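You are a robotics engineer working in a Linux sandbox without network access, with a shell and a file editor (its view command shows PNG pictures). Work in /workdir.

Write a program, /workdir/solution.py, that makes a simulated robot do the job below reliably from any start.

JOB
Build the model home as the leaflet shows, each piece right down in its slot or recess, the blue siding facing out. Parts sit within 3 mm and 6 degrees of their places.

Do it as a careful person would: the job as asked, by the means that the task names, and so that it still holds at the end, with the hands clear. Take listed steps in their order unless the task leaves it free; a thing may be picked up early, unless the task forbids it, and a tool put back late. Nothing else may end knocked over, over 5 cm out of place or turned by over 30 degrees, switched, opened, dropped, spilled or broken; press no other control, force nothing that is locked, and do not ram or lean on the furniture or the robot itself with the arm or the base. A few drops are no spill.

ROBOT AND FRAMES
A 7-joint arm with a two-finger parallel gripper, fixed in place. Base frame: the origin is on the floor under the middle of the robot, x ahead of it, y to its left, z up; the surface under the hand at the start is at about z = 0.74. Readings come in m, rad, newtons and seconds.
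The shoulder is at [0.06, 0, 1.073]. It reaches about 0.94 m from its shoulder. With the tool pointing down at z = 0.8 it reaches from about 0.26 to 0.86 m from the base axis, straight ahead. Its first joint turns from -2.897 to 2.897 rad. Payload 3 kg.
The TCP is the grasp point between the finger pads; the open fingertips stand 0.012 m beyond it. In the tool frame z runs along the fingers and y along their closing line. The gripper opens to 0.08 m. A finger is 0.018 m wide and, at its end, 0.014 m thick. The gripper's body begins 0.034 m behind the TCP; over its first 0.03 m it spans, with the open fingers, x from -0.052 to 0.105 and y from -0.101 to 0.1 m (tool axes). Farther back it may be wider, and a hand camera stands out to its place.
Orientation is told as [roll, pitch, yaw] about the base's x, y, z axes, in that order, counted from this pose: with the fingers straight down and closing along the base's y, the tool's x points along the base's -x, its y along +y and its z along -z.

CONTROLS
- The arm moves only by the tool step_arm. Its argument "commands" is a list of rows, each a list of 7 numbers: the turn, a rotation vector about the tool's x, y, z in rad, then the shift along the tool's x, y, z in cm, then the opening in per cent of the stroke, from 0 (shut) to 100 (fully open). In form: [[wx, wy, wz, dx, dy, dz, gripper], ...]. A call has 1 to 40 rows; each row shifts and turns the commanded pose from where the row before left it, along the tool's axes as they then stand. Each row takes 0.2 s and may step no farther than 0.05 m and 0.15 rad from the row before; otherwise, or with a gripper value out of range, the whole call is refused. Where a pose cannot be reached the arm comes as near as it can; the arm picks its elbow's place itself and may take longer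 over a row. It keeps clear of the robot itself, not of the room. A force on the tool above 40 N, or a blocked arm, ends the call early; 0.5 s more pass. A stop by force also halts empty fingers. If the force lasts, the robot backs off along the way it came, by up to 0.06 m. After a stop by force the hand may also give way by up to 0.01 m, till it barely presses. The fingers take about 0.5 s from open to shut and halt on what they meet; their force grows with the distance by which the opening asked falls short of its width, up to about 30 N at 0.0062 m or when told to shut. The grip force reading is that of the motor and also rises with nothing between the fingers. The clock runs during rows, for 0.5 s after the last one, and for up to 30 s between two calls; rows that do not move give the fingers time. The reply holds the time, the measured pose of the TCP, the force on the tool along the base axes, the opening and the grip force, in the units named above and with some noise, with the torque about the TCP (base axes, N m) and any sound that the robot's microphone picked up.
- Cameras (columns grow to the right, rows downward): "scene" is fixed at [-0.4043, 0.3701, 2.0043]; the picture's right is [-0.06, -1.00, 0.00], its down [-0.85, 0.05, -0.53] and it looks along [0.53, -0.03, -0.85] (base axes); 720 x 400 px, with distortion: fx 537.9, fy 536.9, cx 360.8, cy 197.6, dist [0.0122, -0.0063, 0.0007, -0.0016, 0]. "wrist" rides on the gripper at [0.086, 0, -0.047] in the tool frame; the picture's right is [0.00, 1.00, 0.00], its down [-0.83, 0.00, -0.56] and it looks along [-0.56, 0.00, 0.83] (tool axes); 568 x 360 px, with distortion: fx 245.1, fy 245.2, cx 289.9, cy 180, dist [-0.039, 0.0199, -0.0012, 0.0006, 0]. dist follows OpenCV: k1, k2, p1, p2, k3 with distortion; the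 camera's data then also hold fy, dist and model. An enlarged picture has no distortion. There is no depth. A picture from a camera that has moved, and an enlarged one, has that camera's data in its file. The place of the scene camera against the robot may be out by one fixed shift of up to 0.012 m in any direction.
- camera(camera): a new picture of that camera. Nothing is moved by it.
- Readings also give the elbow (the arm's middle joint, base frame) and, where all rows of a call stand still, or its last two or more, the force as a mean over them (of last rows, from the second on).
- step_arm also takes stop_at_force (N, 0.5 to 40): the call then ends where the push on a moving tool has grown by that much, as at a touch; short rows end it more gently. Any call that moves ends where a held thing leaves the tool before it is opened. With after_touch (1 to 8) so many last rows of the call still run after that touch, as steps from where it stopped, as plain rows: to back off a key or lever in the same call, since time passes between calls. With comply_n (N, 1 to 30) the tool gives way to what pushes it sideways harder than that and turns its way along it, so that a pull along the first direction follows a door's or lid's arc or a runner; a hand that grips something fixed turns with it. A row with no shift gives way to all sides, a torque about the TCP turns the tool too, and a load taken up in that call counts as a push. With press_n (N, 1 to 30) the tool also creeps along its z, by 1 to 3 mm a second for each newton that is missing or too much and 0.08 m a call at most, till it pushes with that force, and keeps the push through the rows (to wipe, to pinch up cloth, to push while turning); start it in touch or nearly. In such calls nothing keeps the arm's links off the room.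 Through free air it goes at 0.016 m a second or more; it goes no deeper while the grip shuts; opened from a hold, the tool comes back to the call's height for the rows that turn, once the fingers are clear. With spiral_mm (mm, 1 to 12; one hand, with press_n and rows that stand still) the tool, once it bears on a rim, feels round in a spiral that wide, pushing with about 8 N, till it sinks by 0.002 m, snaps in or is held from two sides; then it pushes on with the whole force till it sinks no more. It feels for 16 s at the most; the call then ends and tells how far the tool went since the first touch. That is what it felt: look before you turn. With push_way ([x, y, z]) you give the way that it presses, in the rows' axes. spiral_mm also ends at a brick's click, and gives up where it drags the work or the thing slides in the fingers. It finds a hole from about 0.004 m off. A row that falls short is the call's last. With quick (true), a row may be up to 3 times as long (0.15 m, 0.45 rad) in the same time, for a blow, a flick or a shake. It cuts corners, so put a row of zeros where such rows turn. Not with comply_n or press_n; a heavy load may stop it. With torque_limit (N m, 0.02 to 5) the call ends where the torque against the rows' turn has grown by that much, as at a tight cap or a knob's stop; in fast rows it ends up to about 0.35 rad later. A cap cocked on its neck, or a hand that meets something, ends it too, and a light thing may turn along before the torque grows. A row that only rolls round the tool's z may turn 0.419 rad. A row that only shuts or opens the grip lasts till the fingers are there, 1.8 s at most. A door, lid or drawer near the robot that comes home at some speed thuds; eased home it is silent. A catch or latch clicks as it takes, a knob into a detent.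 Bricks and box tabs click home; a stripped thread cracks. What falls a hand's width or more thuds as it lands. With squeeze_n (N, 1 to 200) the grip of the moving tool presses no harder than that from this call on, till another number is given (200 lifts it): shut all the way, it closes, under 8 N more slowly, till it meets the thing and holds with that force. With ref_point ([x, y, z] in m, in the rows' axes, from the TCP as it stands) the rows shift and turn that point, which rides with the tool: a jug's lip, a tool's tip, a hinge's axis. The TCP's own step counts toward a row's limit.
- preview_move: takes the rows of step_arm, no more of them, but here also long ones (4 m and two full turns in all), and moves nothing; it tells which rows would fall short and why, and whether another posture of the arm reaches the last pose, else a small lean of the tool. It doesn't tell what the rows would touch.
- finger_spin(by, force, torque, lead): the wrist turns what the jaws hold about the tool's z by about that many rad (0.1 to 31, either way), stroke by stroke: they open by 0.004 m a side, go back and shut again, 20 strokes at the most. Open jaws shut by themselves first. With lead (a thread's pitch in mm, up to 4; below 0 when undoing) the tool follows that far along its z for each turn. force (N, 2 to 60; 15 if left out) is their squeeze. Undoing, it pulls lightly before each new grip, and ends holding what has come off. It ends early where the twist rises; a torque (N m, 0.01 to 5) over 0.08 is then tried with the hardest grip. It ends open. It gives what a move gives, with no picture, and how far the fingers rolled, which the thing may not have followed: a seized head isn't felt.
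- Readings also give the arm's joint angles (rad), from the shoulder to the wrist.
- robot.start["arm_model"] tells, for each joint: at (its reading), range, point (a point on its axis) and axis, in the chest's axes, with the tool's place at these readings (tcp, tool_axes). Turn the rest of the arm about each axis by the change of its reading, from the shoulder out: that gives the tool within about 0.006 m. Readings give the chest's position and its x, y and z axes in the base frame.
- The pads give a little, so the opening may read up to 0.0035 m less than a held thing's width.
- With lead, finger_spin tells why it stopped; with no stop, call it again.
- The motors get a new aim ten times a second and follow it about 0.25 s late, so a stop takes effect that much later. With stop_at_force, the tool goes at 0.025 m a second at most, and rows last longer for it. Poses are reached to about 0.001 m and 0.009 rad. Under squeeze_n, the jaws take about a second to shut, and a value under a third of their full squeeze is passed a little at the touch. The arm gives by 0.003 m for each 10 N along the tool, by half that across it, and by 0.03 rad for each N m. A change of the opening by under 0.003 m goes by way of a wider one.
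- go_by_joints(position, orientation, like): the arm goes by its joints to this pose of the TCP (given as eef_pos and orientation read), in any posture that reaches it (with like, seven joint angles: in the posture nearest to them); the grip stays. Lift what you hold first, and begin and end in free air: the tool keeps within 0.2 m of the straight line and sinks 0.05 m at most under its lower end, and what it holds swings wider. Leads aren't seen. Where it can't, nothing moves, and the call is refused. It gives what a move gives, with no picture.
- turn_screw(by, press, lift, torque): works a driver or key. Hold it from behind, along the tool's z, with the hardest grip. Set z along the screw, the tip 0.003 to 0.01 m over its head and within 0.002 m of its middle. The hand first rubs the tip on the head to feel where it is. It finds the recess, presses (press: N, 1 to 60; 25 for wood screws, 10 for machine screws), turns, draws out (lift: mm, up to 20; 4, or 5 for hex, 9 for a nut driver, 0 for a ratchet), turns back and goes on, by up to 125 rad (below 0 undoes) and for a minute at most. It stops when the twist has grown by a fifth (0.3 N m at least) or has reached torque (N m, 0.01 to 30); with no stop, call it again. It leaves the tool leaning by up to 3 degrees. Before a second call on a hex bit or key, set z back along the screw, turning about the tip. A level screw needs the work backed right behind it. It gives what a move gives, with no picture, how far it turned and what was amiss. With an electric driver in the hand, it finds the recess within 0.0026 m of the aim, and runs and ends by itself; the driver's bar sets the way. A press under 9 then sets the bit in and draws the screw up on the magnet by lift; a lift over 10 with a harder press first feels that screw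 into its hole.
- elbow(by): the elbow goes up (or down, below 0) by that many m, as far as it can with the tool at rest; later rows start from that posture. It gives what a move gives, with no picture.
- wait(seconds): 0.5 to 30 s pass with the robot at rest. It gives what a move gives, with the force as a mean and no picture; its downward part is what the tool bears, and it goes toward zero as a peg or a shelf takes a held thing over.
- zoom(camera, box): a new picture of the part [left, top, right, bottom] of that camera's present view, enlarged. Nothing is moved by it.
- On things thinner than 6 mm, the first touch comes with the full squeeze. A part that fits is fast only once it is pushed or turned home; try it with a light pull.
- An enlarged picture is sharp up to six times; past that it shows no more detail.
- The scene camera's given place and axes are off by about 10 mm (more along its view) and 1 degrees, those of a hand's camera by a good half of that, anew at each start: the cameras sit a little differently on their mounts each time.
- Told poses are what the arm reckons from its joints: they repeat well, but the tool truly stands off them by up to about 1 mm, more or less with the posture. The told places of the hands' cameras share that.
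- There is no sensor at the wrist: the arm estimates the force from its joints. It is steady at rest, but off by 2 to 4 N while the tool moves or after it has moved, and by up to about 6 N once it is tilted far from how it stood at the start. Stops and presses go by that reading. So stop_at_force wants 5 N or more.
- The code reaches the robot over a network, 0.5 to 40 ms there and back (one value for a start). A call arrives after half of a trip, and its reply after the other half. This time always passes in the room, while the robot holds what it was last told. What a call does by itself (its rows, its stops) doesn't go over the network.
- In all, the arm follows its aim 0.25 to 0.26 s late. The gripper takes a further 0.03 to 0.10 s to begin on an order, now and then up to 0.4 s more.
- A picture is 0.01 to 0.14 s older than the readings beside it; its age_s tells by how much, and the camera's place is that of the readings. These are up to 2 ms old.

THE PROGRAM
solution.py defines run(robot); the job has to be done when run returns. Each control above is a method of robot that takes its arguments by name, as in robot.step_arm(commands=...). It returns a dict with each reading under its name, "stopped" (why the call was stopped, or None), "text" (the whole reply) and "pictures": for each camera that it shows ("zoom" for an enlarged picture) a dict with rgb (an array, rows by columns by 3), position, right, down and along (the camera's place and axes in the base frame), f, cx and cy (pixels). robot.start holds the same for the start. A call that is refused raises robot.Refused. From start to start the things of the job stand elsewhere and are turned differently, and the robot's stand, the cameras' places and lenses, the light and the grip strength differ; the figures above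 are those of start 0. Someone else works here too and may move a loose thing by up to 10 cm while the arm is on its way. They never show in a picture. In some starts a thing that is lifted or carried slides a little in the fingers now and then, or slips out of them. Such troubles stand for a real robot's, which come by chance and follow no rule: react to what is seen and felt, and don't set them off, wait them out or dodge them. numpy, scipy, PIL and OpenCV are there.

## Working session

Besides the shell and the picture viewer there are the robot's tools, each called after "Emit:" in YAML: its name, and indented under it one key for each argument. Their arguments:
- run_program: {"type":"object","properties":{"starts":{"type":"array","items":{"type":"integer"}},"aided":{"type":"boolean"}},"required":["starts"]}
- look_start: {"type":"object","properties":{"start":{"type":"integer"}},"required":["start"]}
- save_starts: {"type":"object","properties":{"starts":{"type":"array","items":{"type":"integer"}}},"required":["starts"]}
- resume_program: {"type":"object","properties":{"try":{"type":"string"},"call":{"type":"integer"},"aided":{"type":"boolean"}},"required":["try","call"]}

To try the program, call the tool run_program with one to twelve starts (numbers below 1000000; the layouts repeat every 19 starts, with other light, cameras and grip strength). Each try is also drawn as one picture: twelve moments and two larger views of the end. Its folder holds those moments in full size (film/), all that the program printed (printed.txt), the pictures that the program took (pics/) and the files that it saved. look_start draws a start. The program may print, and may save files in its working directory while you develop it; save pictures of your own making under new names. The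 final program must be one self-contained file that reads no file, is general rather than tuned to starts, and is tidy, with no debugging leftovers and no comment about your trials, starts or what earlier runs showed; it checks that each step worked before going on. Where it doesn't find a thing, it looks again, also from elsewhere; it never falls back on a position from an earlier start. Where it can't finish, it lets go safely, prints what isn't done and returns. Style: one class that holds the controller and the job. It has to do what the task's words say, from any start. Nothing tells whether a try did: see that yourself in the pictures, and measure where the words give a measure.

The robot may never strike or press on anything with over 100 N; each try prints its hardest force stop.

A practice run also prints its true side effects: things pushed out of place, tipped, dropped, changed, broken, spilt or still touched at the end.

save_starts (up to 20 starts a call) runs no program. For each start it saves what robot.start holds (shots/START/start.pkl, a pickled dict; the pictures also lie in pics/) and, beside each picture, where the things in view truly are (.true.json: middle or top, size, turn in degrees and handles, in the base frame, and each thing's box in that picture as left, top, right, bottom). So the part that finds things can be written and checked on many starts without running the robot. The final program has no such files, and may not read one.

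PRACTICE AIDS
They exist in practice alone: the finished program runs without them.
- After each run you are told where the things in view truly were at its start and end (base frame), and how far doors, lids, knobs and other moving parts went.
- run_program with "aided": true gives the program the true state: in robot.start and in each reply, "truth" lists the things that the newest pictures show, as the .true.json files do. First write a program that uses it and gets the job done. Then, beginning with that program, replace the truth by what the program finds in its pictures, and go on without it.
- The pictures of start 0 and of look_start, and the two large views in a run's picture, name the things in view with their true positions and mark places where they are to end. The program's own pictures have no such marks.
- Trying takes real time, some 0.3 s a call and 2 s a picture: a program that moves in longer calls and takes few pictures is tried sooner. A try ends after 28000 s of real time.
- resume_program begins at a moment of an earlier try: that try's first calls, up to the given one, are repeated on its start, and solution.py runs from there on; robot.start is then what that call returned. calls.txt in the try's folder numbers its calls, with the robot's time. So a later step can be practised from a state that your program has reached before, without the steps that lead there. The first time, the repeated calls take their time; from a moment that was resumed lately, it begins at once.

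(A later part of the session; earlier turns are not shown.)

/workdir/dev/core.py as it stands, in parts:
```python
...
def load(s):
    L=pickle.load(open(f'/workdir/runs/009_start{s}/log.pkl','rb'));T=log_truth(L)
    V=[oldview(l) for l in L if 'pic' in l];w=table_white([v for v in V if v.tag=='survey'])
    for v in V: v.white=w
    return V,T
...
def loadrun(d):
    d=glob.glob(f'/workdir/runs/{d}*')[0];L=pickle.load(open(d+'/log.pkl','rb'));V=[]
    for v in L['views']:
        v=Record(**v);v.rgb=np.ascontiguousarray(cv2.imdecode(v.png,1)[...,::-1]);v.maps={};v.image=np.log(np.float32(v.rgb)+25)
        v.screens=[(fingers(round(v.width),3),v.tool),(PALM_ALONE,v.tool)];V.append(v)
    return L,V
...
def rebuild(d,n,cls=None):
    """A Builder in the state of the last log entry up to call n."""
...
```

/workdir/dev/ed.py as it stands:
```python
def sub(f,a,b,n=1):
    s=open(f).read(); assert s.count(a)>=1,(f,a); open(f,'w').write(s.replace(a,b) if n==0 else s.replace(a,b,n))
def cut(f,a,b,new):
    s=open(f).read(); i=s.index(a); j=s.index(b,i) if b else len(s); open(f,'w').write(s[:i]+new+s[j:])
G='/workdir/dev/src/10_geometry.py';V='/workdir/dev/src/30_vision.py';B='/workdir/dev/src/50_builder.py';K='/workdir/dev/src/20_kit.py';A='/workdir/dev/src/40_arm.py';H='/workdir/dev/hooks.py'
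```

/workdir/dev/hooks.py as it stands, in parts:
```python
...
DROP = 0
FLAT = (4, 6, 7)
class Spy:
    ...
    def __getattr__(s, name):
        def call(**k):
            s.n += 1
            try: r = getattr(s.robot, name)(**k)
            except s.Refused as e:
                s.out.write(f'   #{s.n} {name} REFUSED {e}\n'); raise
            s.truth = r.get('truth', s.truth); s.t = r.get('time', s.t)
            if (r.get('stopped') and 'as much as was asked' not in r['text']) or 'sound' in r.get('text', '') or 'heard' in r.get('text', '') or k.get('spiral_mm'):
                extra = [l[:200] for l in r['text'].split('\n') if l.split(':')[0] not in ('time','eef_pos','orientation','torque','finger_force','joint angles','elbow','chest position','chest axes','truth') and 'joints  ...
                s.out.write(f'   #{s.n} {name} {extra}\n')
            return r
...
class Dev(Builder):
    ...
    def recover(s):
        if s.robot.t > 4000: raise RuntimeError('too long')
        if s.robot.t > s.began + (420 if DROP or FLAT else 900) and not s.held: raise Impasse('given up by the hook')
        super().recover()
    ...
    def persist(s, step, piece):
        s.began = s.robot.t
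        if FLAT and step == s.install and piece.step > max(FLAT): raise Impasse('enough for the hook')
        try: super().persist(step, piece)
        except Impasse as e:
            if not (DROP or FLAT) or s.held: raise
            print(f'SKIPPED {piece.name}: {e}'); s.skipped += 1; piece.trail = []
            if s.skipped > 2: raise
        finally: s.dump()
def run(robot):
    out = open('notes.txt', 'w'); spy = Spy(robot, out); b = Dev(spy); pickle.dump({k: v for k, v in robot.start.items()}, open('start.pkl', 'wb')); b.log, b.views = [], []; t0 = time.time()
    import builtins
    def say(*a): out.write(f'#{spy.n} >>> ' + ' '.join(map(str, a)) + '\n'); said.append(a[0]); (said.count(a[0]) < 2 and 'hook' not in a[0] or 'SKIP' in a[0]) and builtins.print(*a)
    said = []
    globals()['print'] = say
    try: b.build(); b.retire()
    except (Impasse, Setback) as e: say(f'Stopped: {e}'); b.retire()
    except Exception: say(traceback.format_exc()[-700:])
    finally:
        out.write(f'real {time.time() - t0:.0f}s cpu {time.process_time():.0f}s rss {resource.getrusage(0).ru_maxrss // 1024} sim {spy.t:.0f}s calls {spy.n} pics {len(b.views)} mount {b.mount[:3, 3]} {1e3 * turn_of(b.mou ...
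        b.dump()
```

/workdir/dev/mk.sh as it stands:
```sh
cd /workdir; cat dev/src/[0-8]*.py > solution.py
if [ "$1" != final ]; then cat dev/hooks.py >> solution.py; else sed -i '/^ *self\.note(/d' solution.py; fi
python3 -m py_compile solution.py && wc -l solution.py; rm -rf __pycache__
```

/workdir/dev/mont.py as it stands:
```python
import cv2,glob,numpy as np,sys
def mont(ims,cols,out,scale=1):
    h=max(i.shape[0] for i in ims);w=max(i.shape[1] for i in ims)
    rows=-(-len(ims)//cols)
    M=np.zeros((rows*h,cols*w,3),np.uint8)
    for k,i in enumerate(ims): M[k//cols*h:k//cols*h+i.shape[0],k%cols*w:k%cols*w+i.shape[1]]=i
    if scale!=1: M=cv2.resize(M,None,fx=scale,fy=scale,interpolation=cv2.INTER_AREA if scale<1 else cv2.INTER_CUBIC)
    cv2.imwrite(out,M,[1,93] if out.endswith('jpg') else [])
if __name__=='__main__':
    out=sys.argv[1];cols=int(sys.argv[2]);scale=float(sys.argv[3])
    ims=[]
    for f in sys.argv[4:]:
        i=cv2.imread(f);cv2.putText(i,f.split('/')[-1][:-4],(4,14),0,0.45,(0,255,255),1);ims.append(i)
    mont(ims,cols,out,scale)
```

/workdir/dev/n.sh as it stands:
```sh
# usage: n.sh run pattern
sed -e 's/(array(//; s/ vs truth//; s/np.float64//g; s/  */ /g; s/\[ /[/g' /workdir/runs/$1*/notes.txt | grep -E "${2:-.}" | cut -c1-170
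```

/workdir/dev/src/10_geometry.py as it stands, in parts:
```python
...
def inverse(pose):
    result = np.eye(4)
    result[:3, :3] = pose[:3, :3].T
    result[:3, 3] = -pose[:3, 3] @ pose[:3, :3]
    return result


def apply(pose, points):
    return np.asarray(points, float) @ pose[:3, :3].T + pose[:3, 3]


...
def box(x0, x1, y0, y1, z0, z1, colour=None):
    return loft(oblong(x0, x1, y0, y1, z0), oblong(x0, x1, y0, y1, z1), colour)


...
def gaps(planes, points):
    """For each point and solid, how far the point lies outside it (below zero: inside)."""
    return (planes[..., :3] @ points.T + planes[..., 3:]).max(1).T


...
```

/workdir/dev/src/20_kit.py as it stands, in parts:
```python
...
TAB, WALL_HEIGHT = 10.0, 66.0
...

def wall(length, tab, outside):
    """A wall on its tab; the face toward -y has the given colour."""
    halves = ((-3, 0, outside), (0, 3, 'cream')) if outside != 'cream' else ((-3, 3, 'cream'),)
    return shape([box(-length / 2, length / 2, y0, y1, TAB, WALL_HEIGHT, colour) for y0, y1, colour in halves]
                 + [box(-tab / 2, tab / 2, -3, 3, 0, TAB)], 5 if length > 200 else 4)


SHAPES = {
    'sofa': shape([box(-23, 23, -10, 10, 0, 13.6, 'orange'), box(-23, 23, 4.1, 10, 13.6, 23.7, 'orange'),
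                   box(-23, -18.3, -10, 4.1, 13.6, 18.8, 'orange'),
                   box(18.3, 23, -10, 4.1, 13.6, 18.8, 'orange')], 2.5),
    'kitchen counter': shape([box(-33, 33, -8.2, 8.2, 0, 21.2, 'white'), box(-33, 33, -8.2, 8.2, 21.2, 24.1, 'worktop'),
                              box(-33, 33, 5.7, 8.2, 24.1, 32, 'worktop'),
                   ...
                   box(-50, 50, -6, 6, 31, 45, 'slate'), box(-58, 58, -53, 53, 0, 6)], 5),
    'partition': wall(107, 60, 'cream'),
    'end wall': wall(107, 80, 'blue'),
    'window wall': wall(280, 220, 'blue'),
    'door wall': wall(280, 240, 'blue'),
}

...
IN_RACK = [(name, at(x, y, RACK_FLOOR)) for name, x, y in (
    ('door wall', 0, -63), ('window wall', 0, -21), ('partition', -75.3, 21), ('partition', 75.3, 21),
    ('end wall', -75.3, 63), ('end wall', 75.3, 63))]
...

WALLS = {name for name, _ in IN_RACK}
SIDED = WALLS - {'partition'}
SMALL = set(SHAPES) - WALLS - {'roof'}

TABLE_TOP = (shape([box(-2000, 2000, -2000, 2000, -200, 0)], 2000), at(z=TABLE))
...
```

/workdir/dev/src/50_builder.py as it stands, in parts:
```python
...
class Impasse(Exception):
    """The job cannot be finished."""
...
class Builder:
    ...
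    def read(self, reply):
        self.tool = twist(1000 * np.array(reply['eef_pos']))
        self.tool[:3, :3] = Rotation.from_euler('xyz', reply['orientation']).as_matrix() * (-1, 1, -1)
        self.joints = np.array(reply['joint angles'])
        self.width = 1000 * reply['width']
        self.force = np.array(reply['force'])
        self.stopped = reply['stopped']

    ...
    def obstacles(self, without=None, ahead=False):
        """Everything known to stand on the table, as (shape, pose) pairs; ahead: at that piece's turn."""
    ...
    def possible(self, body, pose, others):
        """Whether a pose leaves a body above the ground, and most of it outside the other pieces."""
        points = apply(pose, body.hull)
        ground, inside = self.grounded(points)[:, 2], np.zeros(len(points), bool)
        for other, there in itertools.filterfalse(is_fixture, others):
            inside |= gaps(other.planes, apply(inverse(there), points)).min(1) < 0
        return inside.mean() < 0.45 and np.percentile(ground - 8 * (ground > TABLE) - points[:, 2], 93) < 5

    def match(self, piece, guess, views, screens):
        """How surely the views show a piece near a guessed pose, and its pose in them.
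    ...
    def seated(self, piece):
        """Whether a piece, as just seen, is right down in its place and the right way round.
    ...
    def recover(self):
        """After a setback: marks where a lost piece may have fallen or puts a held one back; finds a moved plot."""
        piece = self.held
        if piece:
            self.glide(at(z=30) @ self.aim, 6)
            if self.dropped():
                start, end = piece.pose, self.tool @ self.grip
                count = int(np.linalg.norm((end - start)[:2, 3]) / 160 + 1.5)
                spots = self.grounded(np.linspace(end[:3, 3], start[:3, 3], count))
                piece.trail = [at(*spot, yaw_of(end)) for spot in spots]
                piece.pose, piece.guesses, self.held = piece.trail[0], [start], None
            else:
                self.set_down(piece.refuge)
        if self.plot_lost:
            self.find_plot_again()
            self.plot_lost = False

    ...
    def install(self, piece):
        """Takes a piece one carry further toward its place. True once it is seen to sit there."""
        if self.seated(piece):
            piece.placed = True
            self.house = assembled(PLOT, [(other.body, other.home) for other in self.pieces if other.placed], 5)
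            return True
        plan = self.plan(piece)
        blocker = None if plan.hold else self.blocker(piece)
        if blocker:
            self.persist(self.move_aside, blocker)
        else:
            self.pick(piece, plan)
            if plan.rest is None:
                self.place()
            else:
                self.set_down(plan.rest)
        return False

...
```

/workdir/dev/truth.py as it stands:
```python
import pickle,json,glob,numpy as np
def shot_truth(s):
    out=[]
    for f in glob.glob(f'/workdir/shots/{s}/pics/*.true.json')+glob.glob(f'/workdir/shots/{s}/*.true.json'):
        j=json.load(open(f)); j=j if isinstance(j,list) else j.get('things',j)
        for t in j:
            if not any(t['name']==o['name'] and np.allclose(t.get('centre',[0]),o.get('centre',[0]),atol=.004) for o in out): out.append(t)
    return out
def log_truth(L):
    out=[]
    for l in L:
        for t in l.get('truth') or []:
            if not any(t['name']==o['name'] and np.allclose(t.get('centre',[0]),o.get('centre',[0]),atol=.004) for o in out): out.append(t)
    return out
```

View /workdir/dev/a.jpg

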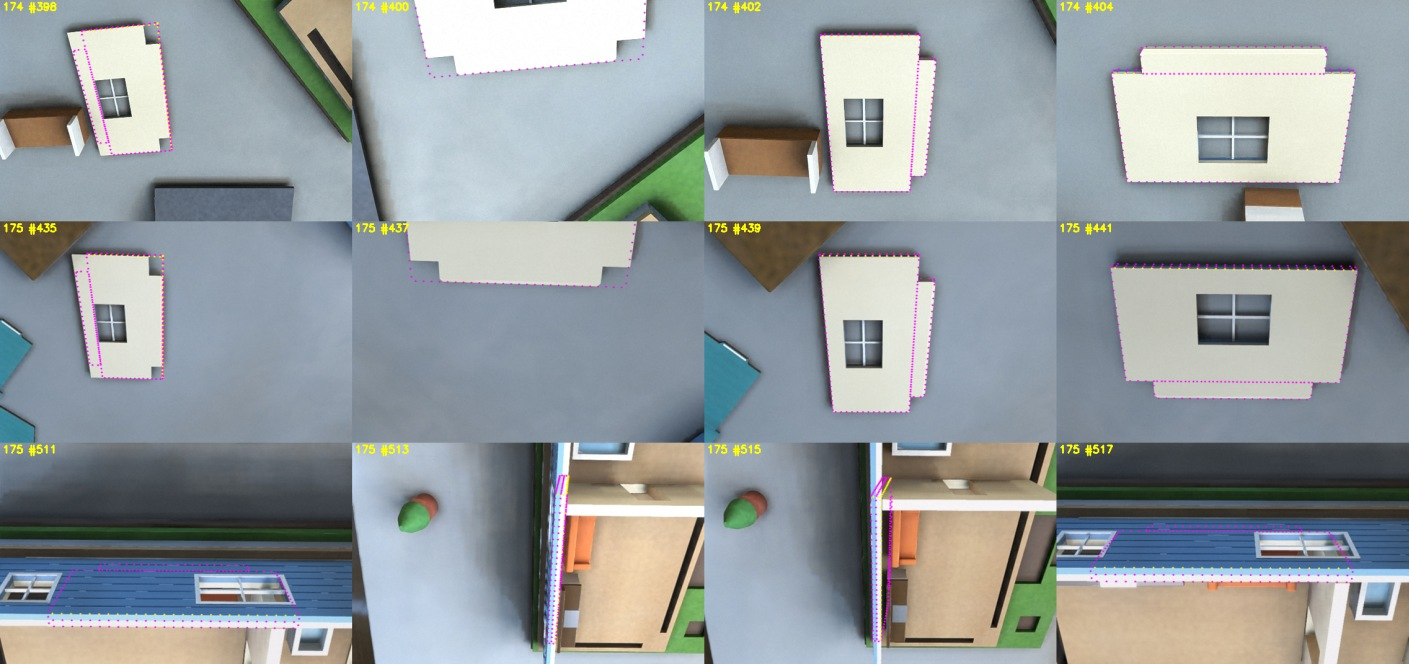

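```bash
cd /workdir; python3 - <<'E'
exec(open('/workdir/dev/ed.py').read())
sub(K,'''def wall(length, tab, outside):
    """A wall on its tab; the face toward -y has the given colour."""''','''def wall(length, tab, outside, tab_colour=None):
    """A wall on its tab; the face toward -y has the given colour."""''')
sub(K,'''[box(-tab / 2, tab / 2, -3, 3, 0, TAB)], 5 if length > 200 else 4)

''','''[box(-tab / 2, tab / 2, -3, 3, 0, TAB, tab_colour)], 5 if length > 200 else 4)


WALLS = {'partition': (107, 60, 'cream'), 'end wall': (107, 80, 'blue'),
         'window wall': (280, 220, 'blue'), 'door wall': (280, 240, 'blue')}

# Out of a slot, a wall shows no line between its tab and its cream face.
LOOSE_WALLS = {name: wall(*sizes, 'cream') for name, sizes in WALLS.items()}
''')
sub(K,'''    'partition': wall(107, 60, 'cream'),
    'end wall': wall(107, 80, 'blue'),
    'window wall': wall(280, 220, 'blue'),
    'door wall': wall(280, 240, 'blue'),
''','''    **{name: wall(*sizes) for name, sizes in WALLS.items()},
''')
sub(K,'''WALLS = {name for name, _ in IN_RACK}
SIDED = WALLS - {'partition'}
SMALL = set(SHAPES) - WALLS - {'roof'}
''','''SIDED = set(WALLS) - {'partition'}
SMALL = set(SHAPES) - set(WALLS) - {'roof'}
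''')
sub(B,'''                piece.pose, piece.guesses, self.held = piece.trail[0], [start], None
''','''                piece.pose, piece.guesses, self.held = piece.trail[0], [start], None
                piece.body = LOOSE_WALLS.get(piece.name, piece.body)
''')
sub(B,'''        if self.seated(piece):
            piece.placed = True
''','''        if self.seated(piece):
            piece.placed = True
''')
sub(B,'''and most of it outside the other pieces."""''','''and most of it clear of the other pieces."""''')
sub(B,'''apply(inverse(there), points)).min(1) < 0
        return inside''','''apply(inverse(there), points)).min(1) < 2.5
        return inside''')
E
sed -n 14,32p dev/src/20_kit.py
cat > /tmp/t18.py <<'E'
exec(open('/workdir/dev/core.py').read())
cases=[[('024_start174',394,576,'end wall'),('020_start127',287,293,'end wall'),('020_start132',322,332,'end wall')],[('024_start175',432,520,'end wall'),('020_start140',186,192,'partition'),('019_start116',314,321,'end wall'),('019_start120',274,280,'window wall'),('024_start176',372,420,'end wall')]][int(sys.argv[1])]
for d,a,b,name in cases:
    L,V=loadrun(d);print(d,end=':')
    for e in L['log']:
        if a<e['n']<=b and e['kind']=='examine' and max(map(float,e['info'].split()))>1.22:
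            B,_,_=rebuild(d,e['n']);p=B.pieces[e['step']];p.body=LOOSE_WALLS[name];p.trail=[e['pose']];p.racked=False
            m,pose=B.match(p,e['pose'],[V[i] for i in e['views']],B.obstacles(p))
            T=[t for t in e['truth'] if t['name']=='model '+name]
            off=min([np.linalg.norm(1000*np.array(t['centre'])-apply(pose,p.body.middle)) for t in T] or [-1])
            print(' #%d %.2f>%.2f/%.0f'%(e['n'],max(map(float,e['info'].split())),m,off),end='',flush=True)
    print()
E
export OMP_NUM_THREADS=1; (timeout 550 python3 /tmp/t18.py 0 > /tmp/o0.txt 2>&1 &  timeout 550 python3 /tmp/t18.py 1 > /tmp/o1.txt 2>&1; wait); cat /tmp/o0.txt /tmp/o1.txt
```

```text
FLOOR, LAWN, RACK_TOP, RACK_FLOOR = 28.0, 16.0, 17.0, 7.0
TAB, WALL_HEIGHT = 10.0, 66.0
QUARTER = np.pi / 2


def wall(length, tab, outside, tab_colour=None):
    """A wall on its tab; the face toward -y has the given colour."""
    halves = ((-3, 0, outside), (0, 3, 'cream')) if outside != 'cream' else ((-3, 3, 'cream'),)
    return shape([box(-length / 2, length / 2, y0, y1, TAB, WALL_HEIGHT, colour) for y0, y1, colour in halves]
                 + [box(-tab / 2, tab / 2, -3, 3, 0, TAB, tab_colour)], 5 if length > 200 else 4)


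WALLS = {'partition': (107, 60, 'cream'), 'end wall': (107, 80, 'blue'),
         'window wall': (280, 220, 'blue'), 'door wall': (280, 240, 'blue')}

# Out of a slot, a wall shows no line between its tab and its cream face.
LOOSE_WALLS = {name: wall(*sizes, 'cream') for name, sizes in WALLS.items()}

SHAPES = {
024_start174: #400 1.26>1.81/1 #404 1.34>1.77/1 #441 1.31>1.16/246 #445 1.39>1.45/279 #457 1.53>0.82/310 #461 1.29>1.17/255 #490 1.24>1.32/220 #526 1.23>1.04/219 #554 1.39>1.46/305 #562 1.25>1.32/178
020_start127: #292 1.72>1.80/0
020_start132: #327 1.71>1.76/1 #331 1.75>1.75/1
024_start175: #441 1.35>1.75/1 #447 1.35>1.84/2 #451 1.37>1.76/1 #455 1.27>1.45/3 #459 1.30>1.74/1 #470 1.36>1.79/2 #474 1.40>1.80/1 #486 1.33>1.31/393 #505 1.37>1.10/371 #513 1.53>1.14/399 #517 1.41>0.79/428
020_start140: #191 1.81>1.86/2
019_start116: #320 1.71>1.80/1
019_start120: #279 1.63>1.69/2
024_start176: #390 1.75>1.70/1 #418 1.80>1.80/1
```

```bash
cd /workdir; export OMP_NUM_THREADS=1; cat > /tmp/t19.py <<'E'
exec(open('/workdir/dev/core.py').read())
worst={}
for d in sorted(glob.glob('/workdir/runs/02[0134]_*')):
    L=pickle.load(open(d+'/log.pkl','rb'))
    for e in L['log']:
        if e['kind']=='examine' and e['truth']:
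            b=SHAPES[e['name']]
            if not [t for t in e['truth'] if t['name']=='model '+e['name'] and np.linalg.norm(1000*np.array(t['centre'])-apply(e['pose'],b.middle))<5]: continue
            pts=apply(e['pose'],b.hull);ins=np.zeros(len(pts),bool)
            for n,p,me in e['things']:
                if p is not None and not me: ins|=gaps(SHAPES[n].planes,apply(inverse(p),pts)).min(1)<2.5
            worst[e['name']]=max(worst.get(e['name'],(0,)),(round(ins.mean(),2),d[-12:],e['n']))
print(worst)
print([np.round(pickle.load(open(f'/workdir/runs/024_start{s}/start.pkl','rb'))['pictures']['wrist']['f'],3) for s in (174,175,176,177)])
E
python3 /tmp/t19.py
```

```text
{'sofa': (np.float64(0.0), '024_start177', 68), 'kitchen counter': (np.float64(0.0), '024_start177', 100), 'bed': (np.float64(0.0), '024_start177', 134), 'bathtub': (np.float64(0.0), '024_start177', 180), 'partition': (np.float64(0.0), '024_start177', 338), 'window wall': (np.float64(0.03), '024_start177', 375), 'end wall': (np.float64(0.12), '023_start172', 395), 'door wall': (np.float64(0.13), '023_start163', 618), 'roof': (np.float64(0.27), '023_start173', 454), 'porch': (np.float64(0.0), '024_start174', 179), 'steps': (np.float64(0.26), '020_start145', 680), 'tree': (np.float64(0.0), '023_start173', 622)}
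[np.float64(245.1), np.float64(245.1), np.float64(245.1), np.float64(245.1)]
```

```bash
cd /workdir; python3 - <<'E'
import pickle
exec(open('/workdir/dev/ed.py').read())
keys=[tuple(pickle.load(open(f'/workdir/runs/024_start{s}/start.pkl','rb'))['joint angles'][:4]) for s in (174,175)]
keys=[[round(float(x),3) for x in k] for k in keys];print(keys)
sub(H,'FLAT = (4, 6, 7)','FLAT = ()')
sub(H,"        if FLAT and step == s.install and piece.step > max(FLAT): raise Impasse('enough for the hook')\n","")
sub(H,"(420 if DROP or FLAT else 900)","(420 if DROP else 900)")
sub(H,"def run(robot):\n",f"def run(robot):\n    global FLAT\n    FLAT = (7,) if any(np.allclose(robot.start['joint angles'][:4], k, atol=0.002) for k in {keys}) else ()\n")
E
sh dev/mk.sh; python3 dev/names.py
```

```text
[[1.009, -0.133, 0.003, 2.389], [0.086, -0.442, 0.003, 2.621]]
2076 solution.py
undefined set()
unused ['run', 'run']
no attr {'note'}
```

Emit:
run_program:
  starts: [174,175,178,179,180,181,182,183,184,185]
  aided: true

```text
start 174: the program ran to its end; ended at 1211 s after 757 calls; force stops 0; side effects: none; picture: runs/025_start174/film.png
truly, at the start (base frame, m): model plot middle [0.451, 0.337, 0.754], turned -44.0 degrees; model door wall middle [0.3, 0.512, 0.78], turned 38.0 degrees; model window wall middle [0.274, 0.545, 0.78], turned 38.0 degrees; model end wall middle [0.163, 0.566, 0.78], turned 38.0 degrees; model end wall middle [0.282, 0.658, 0.78], turned 38.0 degrees; model partition middle [0.189, 0.533, 0.78], turned 38.0 degrees; model partition middle [0.308, 0.624, 0.78], turned 38.0 degrees; model kitchen counter middle [0.706, 0.009, 0.756], turned 143.0 degrees; model sofa middle [0.597, -0.031, 0.752], turned -90.0 degrees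; model bathtub middle [0.26, 0.29, 0.749], turned -98.0 degrees; model bed middle [0.674, -0.165, 0.753], turned 39.0 degrees; model porch middle [0.589, 0.416, 0.758], turned -15.0 degrees; model steps middle [0.451, 0.127, 0.748], turned -107.0 degrees; model tree middle [0.772, -0.019, 0.769], turned -122.0 degrees; model tree middle [0.511, 0.008, 0.769], turned -20.0 degrees; model roof middle [0.755, 0.187, 0.763], turned -89.0 degrees
truly, at the end (base frame, m): model plot middle [0.451, 0.334, 0.754], turned -44.0 degrees; model door wall middle [0.429, 0.311, 0.791], turned -44.0 degrees; model window wall middle [0.508, 0.393, 0.791], turned 136.0 degrees; model end wall middle [0.37, 0.447, 0.791], turned -134.0 degrees; model partition middle [0.478, 0.343, 0.791], turned 46.0 degrees; model kitchen counter middle [0.432, 0.444, 0.78], turned -44.0 degrees; model sofa middle [0.478, 0.392, 0.776], turned -44.0 degrees; model porch middle [0.38, 0.325, 0.768], turned -44.0 degrees; model steps middle [0.363, 0.306, 0.758], turned -44.0 degrees; model tree middle [0.455, 0.23, 0.779], turned -171.0 degrees; model tree middle [0.312, 0.369, 0.779], turned 47.0 degrees; model roof middle [0.523, 0.299, 0.84], turned -44.0 degrees
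bed: the arm was stopped on its way (the held thing left the tool; the commanded pose is now the measured one)
end wall: it does not go into its place
The model home is built.

start 175: the program ran to its end; ended at 952 s after 621 calls; force stops 0; side effects: none; picture: runs/025_start175/film.png
truly, at the start (base frame, m): model plot middle [0.395, 0.424, 0.754], turned 145.0 degrees; model door wall middle [0.181, 0.529, 0.78], turned 40.0 degrees; model window wall middle [0.155, 0.561, 0.78], turned 40.0 degrees; model end wall middle [0.043, 0.578, 0.78], turned 40.0 degrees; model end wall middle [0.158, 0.673, 0.78], turned 40.0 degrees; model partition middle [0.07, 0.545, 0.78], turned 40.0 degrees; model partition middle [0.185, 0.641, 0.78], turned 40.0 degrees; model kitchen counter middle [0.516, 0.196, 0.756], turned 61.0 degrees; model sofa middle [0.542, 0.092, 0.752], turned 149.0 degrees; model bathtub middle [0.606, -0.049, 0.749], turned -85.0 degrees; model bed middle [0.462, 0.129, 0.753], turned 92.0 degrees; model porch middle [0.625, 0.079, 0.758], turned -134.0 degrees; model steps middle [0.568, 0.16, 0.748], turned -109.0 degrees; model tree middle [0.594, 0.013, 0.769], turned -74.0 degrees; model roof middle [0.677, 0.208, 0.763], turned -42.0 degrees; countertop sample middle [0.739, -0.025, 0.748], turned -51.0 degrees
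truly, at the end (base frame, m): model plot middle [0.394, 0.423, 0.754], turned 145.0 degrees; model door wall middle [0.412, 0.449, 0.791], turned 145.0 degrees; model window wall middle [0.347, 0.356, 0.791], turned -35.0 degrees; model end wall middle [0.491, 0.324, 0.791], turned 55.0 degrees; model partition middle [0.369, 0.41, 0.791], turned 55.0 degrees; model kitchen counter middle [0.43, 0.318, 0.78], turned 145.0 degrees; model sofa middle [0.377, 0.361, 0.776], turned 145.0 degrees; model porch middle [0.463, 0.444, 0.768], turned 145.0 degrees; model steps middle [0.478, 0.464, 0.758], turned 144.0 degrees; model tree middle [0.537, 0.411, 0.779], turned 82.0 degrees; model tree middle [0.373, 0.525, 0.779], turned -22.0 degrees; model roof middle [0.318, 0.446, 0.84], turned -35.0 degrees; model leaflet middle [0.621, 0.579, 0.873], turned -38.0 degrees; wall holder middle [0.141, 0.577, 0.748], turned -50.0 degrees
The model home is built.

start 178: the program ran to its end; ended at 985 s after 636 calls; force stops 0; side effects: none; picture: runs/025_start178/film.png
truly, at the start (base frame, m): model plot middle [0.518, 0.442, 0.754], turned -41.0 degrees; model door wall middle [0.319, 0.626, 0.78], turned 52.0 degrees; model window wall middle [0.286, 0.652, 0.78], turned 52.0 degrees; model end wall middle [0.173, 0.644, 0.78], turned 52.0 degrees; model end wall middle [0.265, 0.762, 0.78], turned 52.0 degrees; model partition middle [0.207, 0.618, 0.78], turned 52.0 degrees; model partition middle [0.299, 0.737, 0.78], turned 52.0 degrees; model kitchen counter middle [0.693, 0.102, 0.756], turned -81.0 degrees; model sofa middle [0.433, 0.319, 0.752], turned -74.0 degrees; model bathtub middle [0.618, 0.575, 0.749], turned -17.0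 degrees; model bed middle [0.673, 0.262, 0.753], turned -167.0 degrees; model porch middle [0.741, 0.489, 0.758], turned 149.0 degrees; model steps middle [0.596, 0.241, 0.748], turned -62.0 degrees; model tree middle [0.36, 0.367, 0.769], turned -98.0 degrees; model tree middle [0.715, 0.32, 0.769], turned -13.0 degrees; model roof middle [0.89, 0.268, 0.763], turned -6.0 degrees
truly, at the end (base frame, m): model plot middle [0.519, 0.438, 0.754], turned -42.0 degrees; model door wall middle [0.498, 0.414, 0.791], turned -41.0 degrees; model window wall middle [0.573, 0.499, 0.791], turned 138.0 degrees; model end wall middle [0.433, 0.548, 0.791], turned -131.0 degrees; model end wall middle [0.638, 0.366, 0.791], turned 48.0 degrees; model partition middle [0.545, 0.448, 0.791], turned 48.0 degrees; model kitchen counter middle [0.495, 0.547, 0.78], turned -42.0 degrees; model sofa middle [0.543, 0.498, 0.776], turned -42.0 degrees; model bed middle [0.632, 0.406, 0.777], turned -42.0 degrees; model porch middle [0.448, 0.425, 0.768], turned 139.0 degrees; model steps middle [0.431, 0.407, 0.758], turned -41.0 degrees; model tree middle [0.528, 0.335, 0.779], turned -141.0 degrees; model tree middle [0.377, 0.467, 0.779], turned -83.0 degrees; model roof middle [0.592, 0.406, 0.84], turned -42.0 degrees
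porch: it has moved
The model home is built.

start 179: the program ran to its end; ended at 993 s after 671 calls; force stops 0; side effects: none; picture: runs/025_start179/film.png
truly, at the start (base frame, m): model plot middle [0.333, 0.351, 0.754], turned 133.0 degrees; model door wall middle [0.215, 0.546, 0.78], turned 51.0 degrees; model window wall middle [0.182, 0.573, 0.78], turned 51.0 degrees; model end wall middle [0.07, 0.567, 0.78], turned 51.0 degrees; model end wall middle [0.164, 0.684, 0.78], turned 51.0 degrees; model partition middle [0.102, 0.541, 0.78], turned 51.0 degrees; model partition middle [0.196, 0.657, 0.78], turned 51.0 degrees; model kitchen counter middle [0.419, 0.074, 0.756], turned -13.0 degrees; model sofa middle [0.586, 0.172, 0.752], turned 139.0 degrees; model bathtub middle [0.238, 0.25, 0.749], turned 151.0 degrees; model bed middle [0.502, 0.159, 0.753], turned -74.0 degrees; model porch middle [0.563, -0.076, 0.758], turned -39.0 degrees; model steps middle [0.602, 0.32, 0.748], turned 38.0 degrees; model tree middle [0.638, 0.027, 0.769], turned -138.0 degrees; model tree middle [0.564, 0.009, 0.769], turned -31.0 degrees; model roof middle [0.683, 0.248, 0.763], turned 60.0 degrees
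truly, at the end (base frame, m): model plot middle [0.333, 0.35, 0.754], turned 133.0 degrees; model door wall middle [0.356, 0.372, 0.791], turned 133.0 degrees; model window wall middle [0.273, 0.294, 0.791], turned -47.0 degrees; model end wall middle [0.408, 0.233, 0.791], turned 43.0 degrees; model partition middle [0.305, 0.342, 0.791], turned 43.0 degrees; model kitchen counter middle [0.346, 0.239, 0.78], turned 134.0 degrees; model sofa middle [0.303, 0.293, 0.776], turned 134.0 degrees; model porch middle [0.405, 0.356, 0.768], turned -47.0 degrees; model steps middle [0.423, 0.373, 0.758], turned 133.0 degrees; model tree middle [0.47, 0.308, 0.779], turned 48.0 degrees; model tree middle [0.334, 0.453, 0.779], turned 27.0 degrees; model roof middle [0.263, 0.388, 0.84], turned 133.0 degrees; model leaflet middle [0.538, 0.629, 0.873], turned -50.0 degrees; wall holder middle [0.166, 0.586, 0.748], turned -39.0 degrees
porch: it slipped out of the fingers
The model home is built.

start 180: the program ran to its end; ended at 1008 s after 655 calls; force stops 0; side effects: none; picture: runs/025_start180/film.png
truly, at the start (base frame, m): model plot middle [0.477, 0.421, 0.754], turned -45.0 degrees; model door wall middle [0.332, 0.586, 0.78], turned 45.0 degrees; model window wall middle [0.302, 0.615, 0.78], turned 45.0 degrees; model end wall middle [0.19, 0.621, 0.78], turned 45.0 degrees; model end wall middle [0.296, 0.728, 0.78], turned 45.0 degrees; model partition middle [0.22, 0.592, 0.78], turned 45.0 degrees; model partition middle [0.325, 0.698, 0.78], turned 45.0 degrees; model kitchen counter middle [0.597, 0.533, 0.756], turned -148.0 degrees; model sofa middle [0.354, 0.348, 0.752], turned -41.0 degrees; model bathtub middle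 [0.465, 0.224, 0.749], turned -95.0 degrees; model bed middle [0.515, 0.174, 0.753], turned 67.0 degrees; model porch middle [0.771, 0.425, 0.758], turned -68.0 degrees; model steps middle [0.711, 0.098, 0.748], turned -39.0 degrees; model tree middle [0.4, 0.306, 0.769], turned 58.0 degrees; model tree middle [0.743, 0.357, 0.769], turned -31.0 degrees; model roof middle [0.775, 0.217, 0.763], turned -118.0 degrees
truly, at the end (base frame, m): model plot middle [0.476, 0.42, 0.754], turned -45.0 degrees; model door wall middle [0.454, 0.397, 0.791], turned -45.0 degrees; model window wall middle [0.534, 0.478, 0.791], turned 135.0 degrees; model end wall middle [0.591, 0.341, 0.791], turned 45.0 degrees; model partition middle [0.503, 0.428, 0.791], turned 45.0 degrees; model sofa middle [0.504, 0.479, 0.776], turned -45.0 degrees; model porch middle [0.405, 0.411, 0.768], turned -45.0 degrees; model tree middle [0.479, 0.316, 0.779], turned -81.0 degrees; model roof middle [0.547, 0.385, 0.84], turned -45.0 degrees; wall holder middle [0.287, 0.63, 0.748], turned -45.0 degrees
steps: the arm was stopped on its way (the held thing left the tool; the commanded pose is now the measured one)
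The model home is built.

start 181: the program ran to its end; ended at 1331 s after 822 calls; force stops 0; side effects: none; picture: runs/025_start181/film.png
truly, at the start (base frame, m): model plot middle [0.458, 0.412, 0.754], turned -47.0 degrees; model door wall middle [0.247, 0.548, 0.78], turned 36.0 degrees; model window wall middle [0.222, 0.581, 0.78], turned 36.0 degrees; model end wall middle [0.112, 0.605, 0.78], turned 36.0 degrees; model end wall middle [0.233, 0.694, 0.78], turned 36.0 degrees; model partition middle [0.137, 0.571, 0.78], turned 36.0 degrees; model partition middle [0.258, 0.66, 0.78], turned 36.0 degrees; model kitchen counter middle [0.55, 0.174, 0.756], turned -127.0 degrees; model sofa middle [0.663, 0.176, 0.752], turned 39.0 degrees; model bathtub middle [0.609, 0.084, 0.749], turned -135.0 degrees; model bed middle [0.505, 0.093, 0.753], turned -126.0 degrees; model porch middle [0.424, 0.176, 0.758], turned -47.0 degrees; model steps middle [0.659, 0.038, 0.748], turned 132.0 degrees; model tree middle [0.642, 0.279, 0.769], turned 161.0 degrees; model tree middle [0.633, 0.456, 0.769], turned -12.0 degrees; model roof middle [0.762, 0.238, 0.763], turned 136.0 degrees
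truly, at the end (base frame, m): model plot middle [0.457, 0.41, 0.754], turned -47.0 degrees; model door wall middle [0.434, 0.388, 0.791], turned -47.0 degrees; model window wall middle [0.517, 0.466, 0.791], turned 133.0 degrees; model end wall middle [0.382, 0.527, 0.791], turned -137.0 degrees; model partition middle [0.484, 0.418, 0.791], turned 43.0 degrees; model kitchen counter middle [0.444, 0.52, 0.78], turned -47.0 degrees; model sofa middle [0.487, 0.468, 0.776], turned -47.0 degrees; model porch middle [0.385, 0.404, 0.768], turned -48.0 degrees; model tree middle [0.455, 0.306, 0.779], turned 7.0 degrees; model roof middle [0.526, 0.373, 0.84], turned 133.0 degrees
partition: the arm was stopped on its way (the held thing left the tool; the commanded pose is now the measured one)
porch: the arm was stopped on its way (the held thing left the tool; the commanded pose is now the measured one)
porch: the arm was stopped on its way (stopped in row 5: the held thing left the tool; the commanded pose is now the measured one)
porch: the hand met something
tree: the arm was stopped on its way (stopped in row 9: the held thing left the tool; the commanded pose is now the measured one)
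The model home is built.

start 182: the program ran to its end; ended at 981 s after 622 calls; force stops 0; side effects: none; picture: runs/025_start182/film.png
truly, at the start (base frame, m): model plot middle [0.473, 0.358, 0.754], turned -44.0 degrees; model door wall middle [0.347, 0.558, 0.78], turned 46.0 degrees; model window wall middle [0.317, 0.587, 0.78], turned 46.0 degrees; model end wall middle [0.204, 0.59, 0.78], turned 46.0 degrees; model end wall middle [0.307, 0.699, 0.78], turned 46.0 degrees; model partition middle [0.234, 0.561, 0.78], turned 46.0 degrees; model partition middle [0.338, 0.67, 0.78], turned 46.0 degrees; model kitchen counter middle [0.383, 0.232, 0.756], turned -144.0 degrees; model sofa middle [0.673, -0.001, 0.752], turned -159.0 degrees; model bathtub middle [0.573, 0.523, 0.749], turned -178.0 degrees; model bed middle [0.756, 0.021, 0.753], turned -162.0 degrees; model porch middle [0.606, 0.167, 0.758], turned -114.0 degrees; model steps middle [0.746, -0.075, 0.748], turned 104.0 degrees; model tree middle [0.633, 0.048, 0.769], turned -93.0 degrees; model tree middle [0.668, 0.427, 0.769], turned -124.0 degrees; model roof middle [0.759, 0.221, 0.763], turned 160.0 degrees
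truly, at the end (base frame, m): model plot middle [0.473, 0.358, 0.754], turned -44.0 degrees; model door wall middle [0.451, 0.336, 0.791], turned -44.0 degrees; model window wall middle [0.53, 0.417, 0.791], turned 136.0 degrees; model partition middle [0.5, 0.367, 0.791], turned 46.0 degrees; model kitchen counter middle [0.455, 0.468, 0.78], turned -44.0 degrees; model sofa middle [0.5, 0.417, 0.776], turned -44.0 degrees; model porch middle [0.402, 0.349, 0.768], turned 136.0 degrees; model tree middle [0.334, 0.394, 0.779], turned 5.0 degrees; model tree middle [0.477, 0.254, 0.779], turned 154.0 degrees; model roof middle [0.544, 0.323, 0.84], turned 136.0 degrees; model leaflet middle [0.694, 0.6, 0.873], turned -43.0 degrees
bed: it has moved
The model home is built.

start 183: the program ran to its end; ended at 964 s after 612 calls; force stops 0; side effects: none; picture: runs/025_start183/film.png
truly, at the start (base frame, m): model plot middle [0.44, 0.307, 0.754], turned -42.0 degrees; model door wall middle [0.308, 0.508, 0.78], turned 55.0 degrees; model window wall middle [0.274, 0.532, 0.78], turned 55.0 degrees; model end wall middle [0.162, 0.518, 0.78], turned 55.0 degrees; model end wall middle [0.247, 0.642, 0.78], turned 55.0 degrees; model partition middle [0.196, 0.494, 0.78], turned 55.0 degrees; model partition middle [0.282, 0.618, 0.78], turned 55.0 degrees; model kitchen counter middle [0.53, 0.07, 0.756], turned 85.0 degrees; model sofa middle [0.679, -0.077, 0.752], turned -146.0 degrees; model bathtub middle [0.359, 0.183, 0.749], turned -41.0 degrees; model bed middle [0.441, 0.061, 0.753], turned -143.0 degrees; model porch middle [0.666, 0.318, 0.758], turned 150.0 degrees; model steps middle [0.629, 0.064, 0.748], turned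 -173.0 degrees; model tree middle [0.527, -0.015, 0.769], turned -91.0 degrees; model tree middle [0.651, 0.202, 0.769], turned 26.0 degrees; model roof middle [0.817, 0.218, 0.763], turned -29.0 degrees
truly, at the end (base frame, m): model plot middle [0.44, 0.305, 0.754], turned -42.0 degrees; model door wall middle [0.419, 0.282, 0.791], turned -42.0 degrees; model window wall middle [0.495, 0.367, 0.791], turned 138.0 degrees; model end wall middle [0.355, 0.416, 0.791], turned -132.0 degrees; model partition middle [0.466, 0.315, 0.791], turned 48.0 degrees; model kitchen counter middle [0.417, 0.414, 0.78], turned -42.0 degrees; model sofa middle [0.464, 0.366, 0.776], turned -42.0 degrees; model porch middle [0.369, 0.294, 0.768], turned -42.0 degrees; model tree middle [0.448, 0.202, 0.779], turned -46.0 degrees; model roof middle [0.513, 0.274, 0.84], turned -42.0 degrees
The model home is built.

start 184: the program ran to its end; ended at 834 s after 552 calls; force stops 0; side effects: none; picture: runs/025_start184/film.png
truly, at the start (base frame, m): model plot middle [0.401, 0.416, 0.754], turned 45.0 degrees; model door wall middle [0.247, 0.544, 0.78], turned 44.0 degrees; model window wall middle [0.218, 0.574, 0.78], turned 44.0 degrees; model end wall middle [0.106, 0.583, 0.78], turned 44.0 degrees; model end wall middle [0.214, 0.687, 0.78], turned 44.0 degrees; model partition middle [0.135, 0.553, 0.78], turned 44.0 degrees; model partition middle [0.243, 0.656, 0.78], turned 44.0 degrees; model kitchen counter middle [0.706, -0.013, 0.756], turned -59.0 degrees; model sofa middle [0.514, 0.139, 0.752], turned 140.0 degrees; model bathtub middle [0.634, -0.036, 0.749], turned 75.0 degrees; model bed middle [0.529, 0.206, 0.753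], turned 116.0 degrees; model porch middle [0.668, 0.329, 0.758], turned -99.0 degrees; model steps middle [0.596, 0.307, 0.748], turned 119.0 degrees; model tree middle [0.699, 0.124, 0.769], turned 143.0 degrees; model tree middle [0.625, 0.449, 0.769], turned 88.0 degrees; model roof middle [0.82, 0.225, 0.763], turned -108.0 degrees
truly, at the end (base frame, m): model plot middle [0.402, 0.416, 0.754], turned 45.0 degrees; model door wall middle [0.425, 0.393, 0.791], turned 45.0 degrees; model window wall middle [0.344, 0.473, 0.791], turned -135.0 degrees; model end wall middle [0.288, 0.336, 0.791], turned -45.0 degrees; model kitchen counter middle [0.293, 0.398, 0.78], turned 45.0 degrees; model sofa middle [0.343, 0.443, 0.776], turned 46.0 degrees; model porch middle [0.411, 0.344, 0.768], turned -135.0 degrees; model steps middle [0.429, 0.326, 0.758], turned 46.0 degrees; model tree middle [0.365, 0.276, 0.779], turned 130.0 degrees; model tree middle [0.506, 0.419, 0.779], turned 123.0 degrees; model roof middle [0.437, 0.487, 0.84], turned -134.0 degrees; model leaflet middle [0.613, 0.7, 0.873], turned -54.0 degrees; wall holder middle [0.204, 0.589, 0.748], turned -46.0 degrees
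The model home is built.

start 185: the program ran to its end; ended at 884 s after 569 calls; force stops 0; side effects: none; picture: runs/025_start185/film.png
truly, at the start (base frame, m): model plot middle [0.474, 0.342, 0.754], turned 133.0 degrees; model door wall middle [0.338, 0.527, 0.78], turned 36.0 degrees; model window wall middle [0.314, 0.561, 0.78], turned 36.0 degrees; model end wall middle [0.204, 0.585, 0.78], turned 36.0 degrees; model end wall middle [0.326, 0.673, 0.78], turned 36.0 degrees; model partition middle [0.228, 0.551, 0.78], turned 36.0 degrees; model partition middle [0.35, 0.639, 0.78], turned 36.0 degrees; model kitchen counter middle [0.823, 0.079, 0.756], turned -159.0 degrees; model sofa middle [0.599, 0.032, 0.752], turned 28.0 degrees; model bathtub middle [0.422, 0.174, 0.749], turned 125.0 degrees; model bed middle [0.708, 0.249, 0.753], turned -42.0 degrees; model porch middle [0.695, 0.057, 0.758], turned -124.0 degrees; model steps middle [0.77, -0.075, 0.748], turned -52.0 degrees; model tree middle [0.472, 0.12, 0.769], turned 32.0 degrees; model tree middle [0.668, 0.33, 0.769], turned -46.0 degrees; model roof middle [0.913, 0.224, 0.763], turned -133.0 degrees
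truly, at the end (base frame, m): model plot middle [0.473, 0.34, 0.754], turned 133.0 degrees; model door wall middle [0.496, 0.362, 0.791], turned 133.0 degrees; model window wall middle [0.413, 0.284, 0.791], turned -47.0 degrees; model end wall middle [0.548, 0.223, 0.791], turned 43.0 degrees; model end wall middle [0.361, 0.424, 0.791], turned -137.0 degrees; model partition middle [0.446, 0.333, 0.791], turned 43.0 degrees; model kitchen counter middle [0.487, 0.23, 0.78], turned 133.0 degrees; model sofa middle [0.444, 0.283, 0.776], turned 133.0 degrees; model porch middle [0.545, 0.346, 0.768], turned -47.0 degrees; model tree middle [0.611, 0.298, 0.779], turned 154.0 degrees; model tree middle [0.475, 0.444, 0.779], turned 16.0 degrees; model roof middle [0.402, 0.379, 0.841], turned -47.0 degrees; model leaflet middle [0.735, 0.556, 0.873], turned -50.0 degrees; wall holder middle [0.302, 0.578, 0.748], turned -54.0 degrees
The model home is built.
```

```bash
cd /workdir; export OMP_NUM_THREADS=1; cp -r dev/src dev/src_025; sh dev/mk.sh final; python3 dev/verify.py 025; sh dev/n.sh 025_start181 '(>>>|(examine|pick|grasp|inspect) porch)' | sed -e 's/ off .*//; s/ yaw [-0-9.]* / /; s/\( -\?[01]\.[0-9][0-9]\)\{6,\}/ .../' | cut -c1-125; grep -h 'met something' -B3 runs/025_start181/notes.txt | cut -c1-200
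```

```text
1952 solution.py
025_start174 worst [1.4 0.5 0.  0. ] []
025_start175 worst [1.  0.5 1.  0. ] []
025_start178 worst [1.6 0.5 1.  0. ] []
025_start179 worst [1.3 0.5 1.  0. ] []
025_start180 worst [1.3 0.5 0.  0. ] []
025_start181 worst [0.9 0.5 1.  0. ] []
025_start182 worst [1.5 0.5 0.  0. ] []
025_start183 worst [1.2 0.5 0.  0. ] []
025_start184 worst [1.7 0.5 1.  0. ] []
025_start185 worst [2.  0.5 0.  0. ] []
#182 >>> partition: the arm was stopped on its way (the held thing left the tool; the commanded pose is now the measured one)
#444 t680 examine porch 1.73 [0.2 0.6 0. ] tilt 0
#447 t685 pick porch 0.96 merit 11.1 tilt 0.50 side 0 final True [-0.2 0.6 0. ] tilt 0
#450 t689 grasp porch 63.4 z 0.5
#454 >>> porch: the arm was stopped on its way (the held thing left the tool; the commanded pose is now the measured one)
#459 t704 examine porch ... [46.9 -5.3 55.1] tilt 165
#465 t718 examine porch ... [0.7 1.1 -1.5] tilt 165
#469 t732 pick porch 0.98 merit 0.2 tilt 0.25 side 5? final False [1. 1.2 -1.4] tilt 165
#472 t737 grasp porch 27.7 z -0.4
#478 >>> porch: the arm was stopped on its way (stopped in row 5: the held thing left the tool; the commanded pose is now the
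#484 t753 examine porch ... [0.1 0.8 -0. ] tilt 180
#488 t767 pick porch 0.79 merit 0.2 tilt 0.00 side 5 final False [-0.3 1.3 0.1] tilt 180
#491 t772 grasp porch 63.6 z -0.2
#506 t798 examine porch 1.77 [0.8 0.1 -1. ] tilt 180
#510 t805 pick porch 0.97 merit 0.2 tilt 0.82 side 5 final False [0.3 0.2 0. ] tilt 180
#513 t810 grasp porch 63.8 z -0.2
#529 t837 examine porch ... [0.4 0.2 -0.3] tilt 90
#532 t844 pick porch 0.83 merit -2.5 tilt 0.00 side 2 final False [0.3 -0.1 0. ] tilt 90
#535 t849 grasp porch 63.8 z -0.0
#550 t872 examine porch 1.85 [0.1 0.7 0.3] tilt 90
#555 t881 pick porch 0.99 merit -2.7 tilt 0.82 side 2 final False [-0.5 0.5 -0. ] tilt 90
#558 >>> porch: the hand met something
#564 t893 examine porch 1.82 [0.1 0.9 -0.4] tilt 90
#567 t897 pick porch 0.83 merit -3.4 tilt 0.00 side 2 final False [0.5 0.5 0.1] tilt 90
#570 t901 grasp porch 63.8 z 0.0
#586 t928 examine porch 1.81 [0.3 0.2 -0. ] tilt 90
#590 t936 pick porch 0.98 merit -3.5 tilt 0.82 side 2 final False [-0.2 0.5 -0. ] tilt 90
#593 t940 grasp porch 63.6 z 0.4
#610 t967 examine porch ... [0.2 0.8 0.2] tilt 0
#614 t978 pick porch 0.98 merit 11.7 tilt 0.50 side 0 final True [-0.2 0.7 0. ] tilt 0
#617 t982 grasp porch 63.4 z 0.2
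#643 t1034 examine porch 2.01 [-0.3 0.6 -0.5] tilt 0
#644 t1034 inspect porch lift -0.2 shift 0.4 tilt 1.1
#753 >>> tree: the arm was stopped on its way (stopped in row 9: the held thing left the tool; the commanded pose is now the 
#822 >>> The model home is built.
#543 t862 down porch 0.1 True off [  14.3 -319.6  -28.3] [  988. -1335.  -986.]
#550 t872 examine porch 1.85 vs truth [0.1 0.7 0.3] yaw -0.0 tilt 90
#555 t881 pick porch 0.99 merit -2.7 tilt 0.82 side 2 final False vs truth [-0.5  0.5 -0. ] yaw -0.1 tilt 90
#558 >>> porch: the hand met something
```

```bash
cd /workdir; sh dev/mk.sh final; awk 'length>120' solution.py | wc -l; grep -nE 'note\(|pickle|open\(|truth|hook|FLAT|DROP' solution.py; diff dev/final_022.py solution.py | grep '^>' | cut -c1-122; python3 -c "
import ast;ast.parse(open('solution.py').read());import importlib.util as u;s=u.spec_from_file_location('s','solution.py');m=u.module_from_spec(s);s.loader.exec_module(m);print('imports', m.run)"; rm -rf __pycache__; cp solution.py dev/final_026.py
```

```text
1952 solution.py
0
> def wall(length, tab, outside, tab_colour=None):
>                  + [box(-tab / 2, tab / 2, -3, 3, 0, TAB, tab_colour)], 5 if length > 200 else 4)
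> WALLS = {'partition': (107, 60, 'cream'), 'end wall': (107, 80, 'blue'),
>          'window wall': (280, 220, 'blue'), 'door wall': (280, 240, 'blue')}
> 
> # Out of a slot, a wall shows no line between its tab and its cream face.
> LOOSE_WALLS = {name: wall(*sizes, 'cream') for name, sizes in WALLS.items()}
> 
>     **{name: wall(*sizes) for name, sizes in WALLS.items()},
> SIDED = set(WALLS) - {'partition'}
> SMALL = set(SHAPES) - set(WALLS) - {'roof'}
> def confirm(body, pose, view, screens):
>     """The support for a body in a view from a new side, which may show it a few mm off, and its pose there."""
>     matches = []
>     for wider, doubt in (((), 0), ((4.5, 3.5, 2.5), 0.1)):
>         seen = fit(body, pose, [view], screens, AS_EXAMINED, reaches=wider + (1.8, 1.5, 1.2, 0.9, 0.9))
>         matches.append((support(body, seen, [view], screens, 0.9) - doubt, seen))
>     return best_of(matches)
> 
> 
> def right_way_round(body, pose, views, screens):
>     """A wall's pose, turned round if need be so that its siding is on the face that the views show to be blue."""
>     skin, against = apply(pose, body.skin), 0
>     for view in views:
>         shown = (unit(view.camera[:3, 3] - skin) @ pose[:3, 1] * body.normal[:, 1] > 0.1) & (body.skin_colour >= 0)
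>         shown[shown] = in_sight(view, skin[shown], [(body, pose)] + screens)
>         u, v = project(view, skin[shown]).astype(int).T
>         red, blue, _ = (log_colours(view.rgb[v, u]) - view.white).T
>         against += np.sign(blue - red - 0.06) @ body.normal[shown, 1]
>     return pose @ at(yaw=np.pi * (against > 0))
> 
> 
>         self.house, self.plot_lost, self.rack_proven = PLOT, False, False
>     def put_rack(self, rack, proven=False):
>         """Notes where the rack and the walls in it are; proven if a wall has just been gripped in its slot."""
>         self.rack, self.rack_proven = rack, proven
>         """Whether a pose leaves a body above the ground, and most of it clear of the other pieces."""
>             inside |= gaps(other.planes, apply(inverse(there), points)).min(1) < 2.5
>             if piece.name in SIDED:
>                 pose = right_way_round(body, pose, views, screens)
>             elif piece.racked and self.rack_proven and not piece.tried and apart(body.middle, pose, piece.pose) < 6:
>                 merit += 0.2
>         share, pose = confirm(body, piece.pose, view, screens)
>         if share < 0.4:
>         if piece.racked:
>             piece.racked, racks = False, [pose @ at(yaw=turn) @ inverse(piece.slot) for turn in (0, np.pi)]
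>             self.put_rack(standing(min(racks, key=lambda rack: apart(RACK.corners, rack, self.rack))), proven=True)
>         self.held, self.held_width, self.traced, piece.felt_home = piece, self.width, None, False
>                 piece.body = LOOSE_WALLS.get(piece.name, piece.body)
imports <function run at 0x7f27acbe1080>
```

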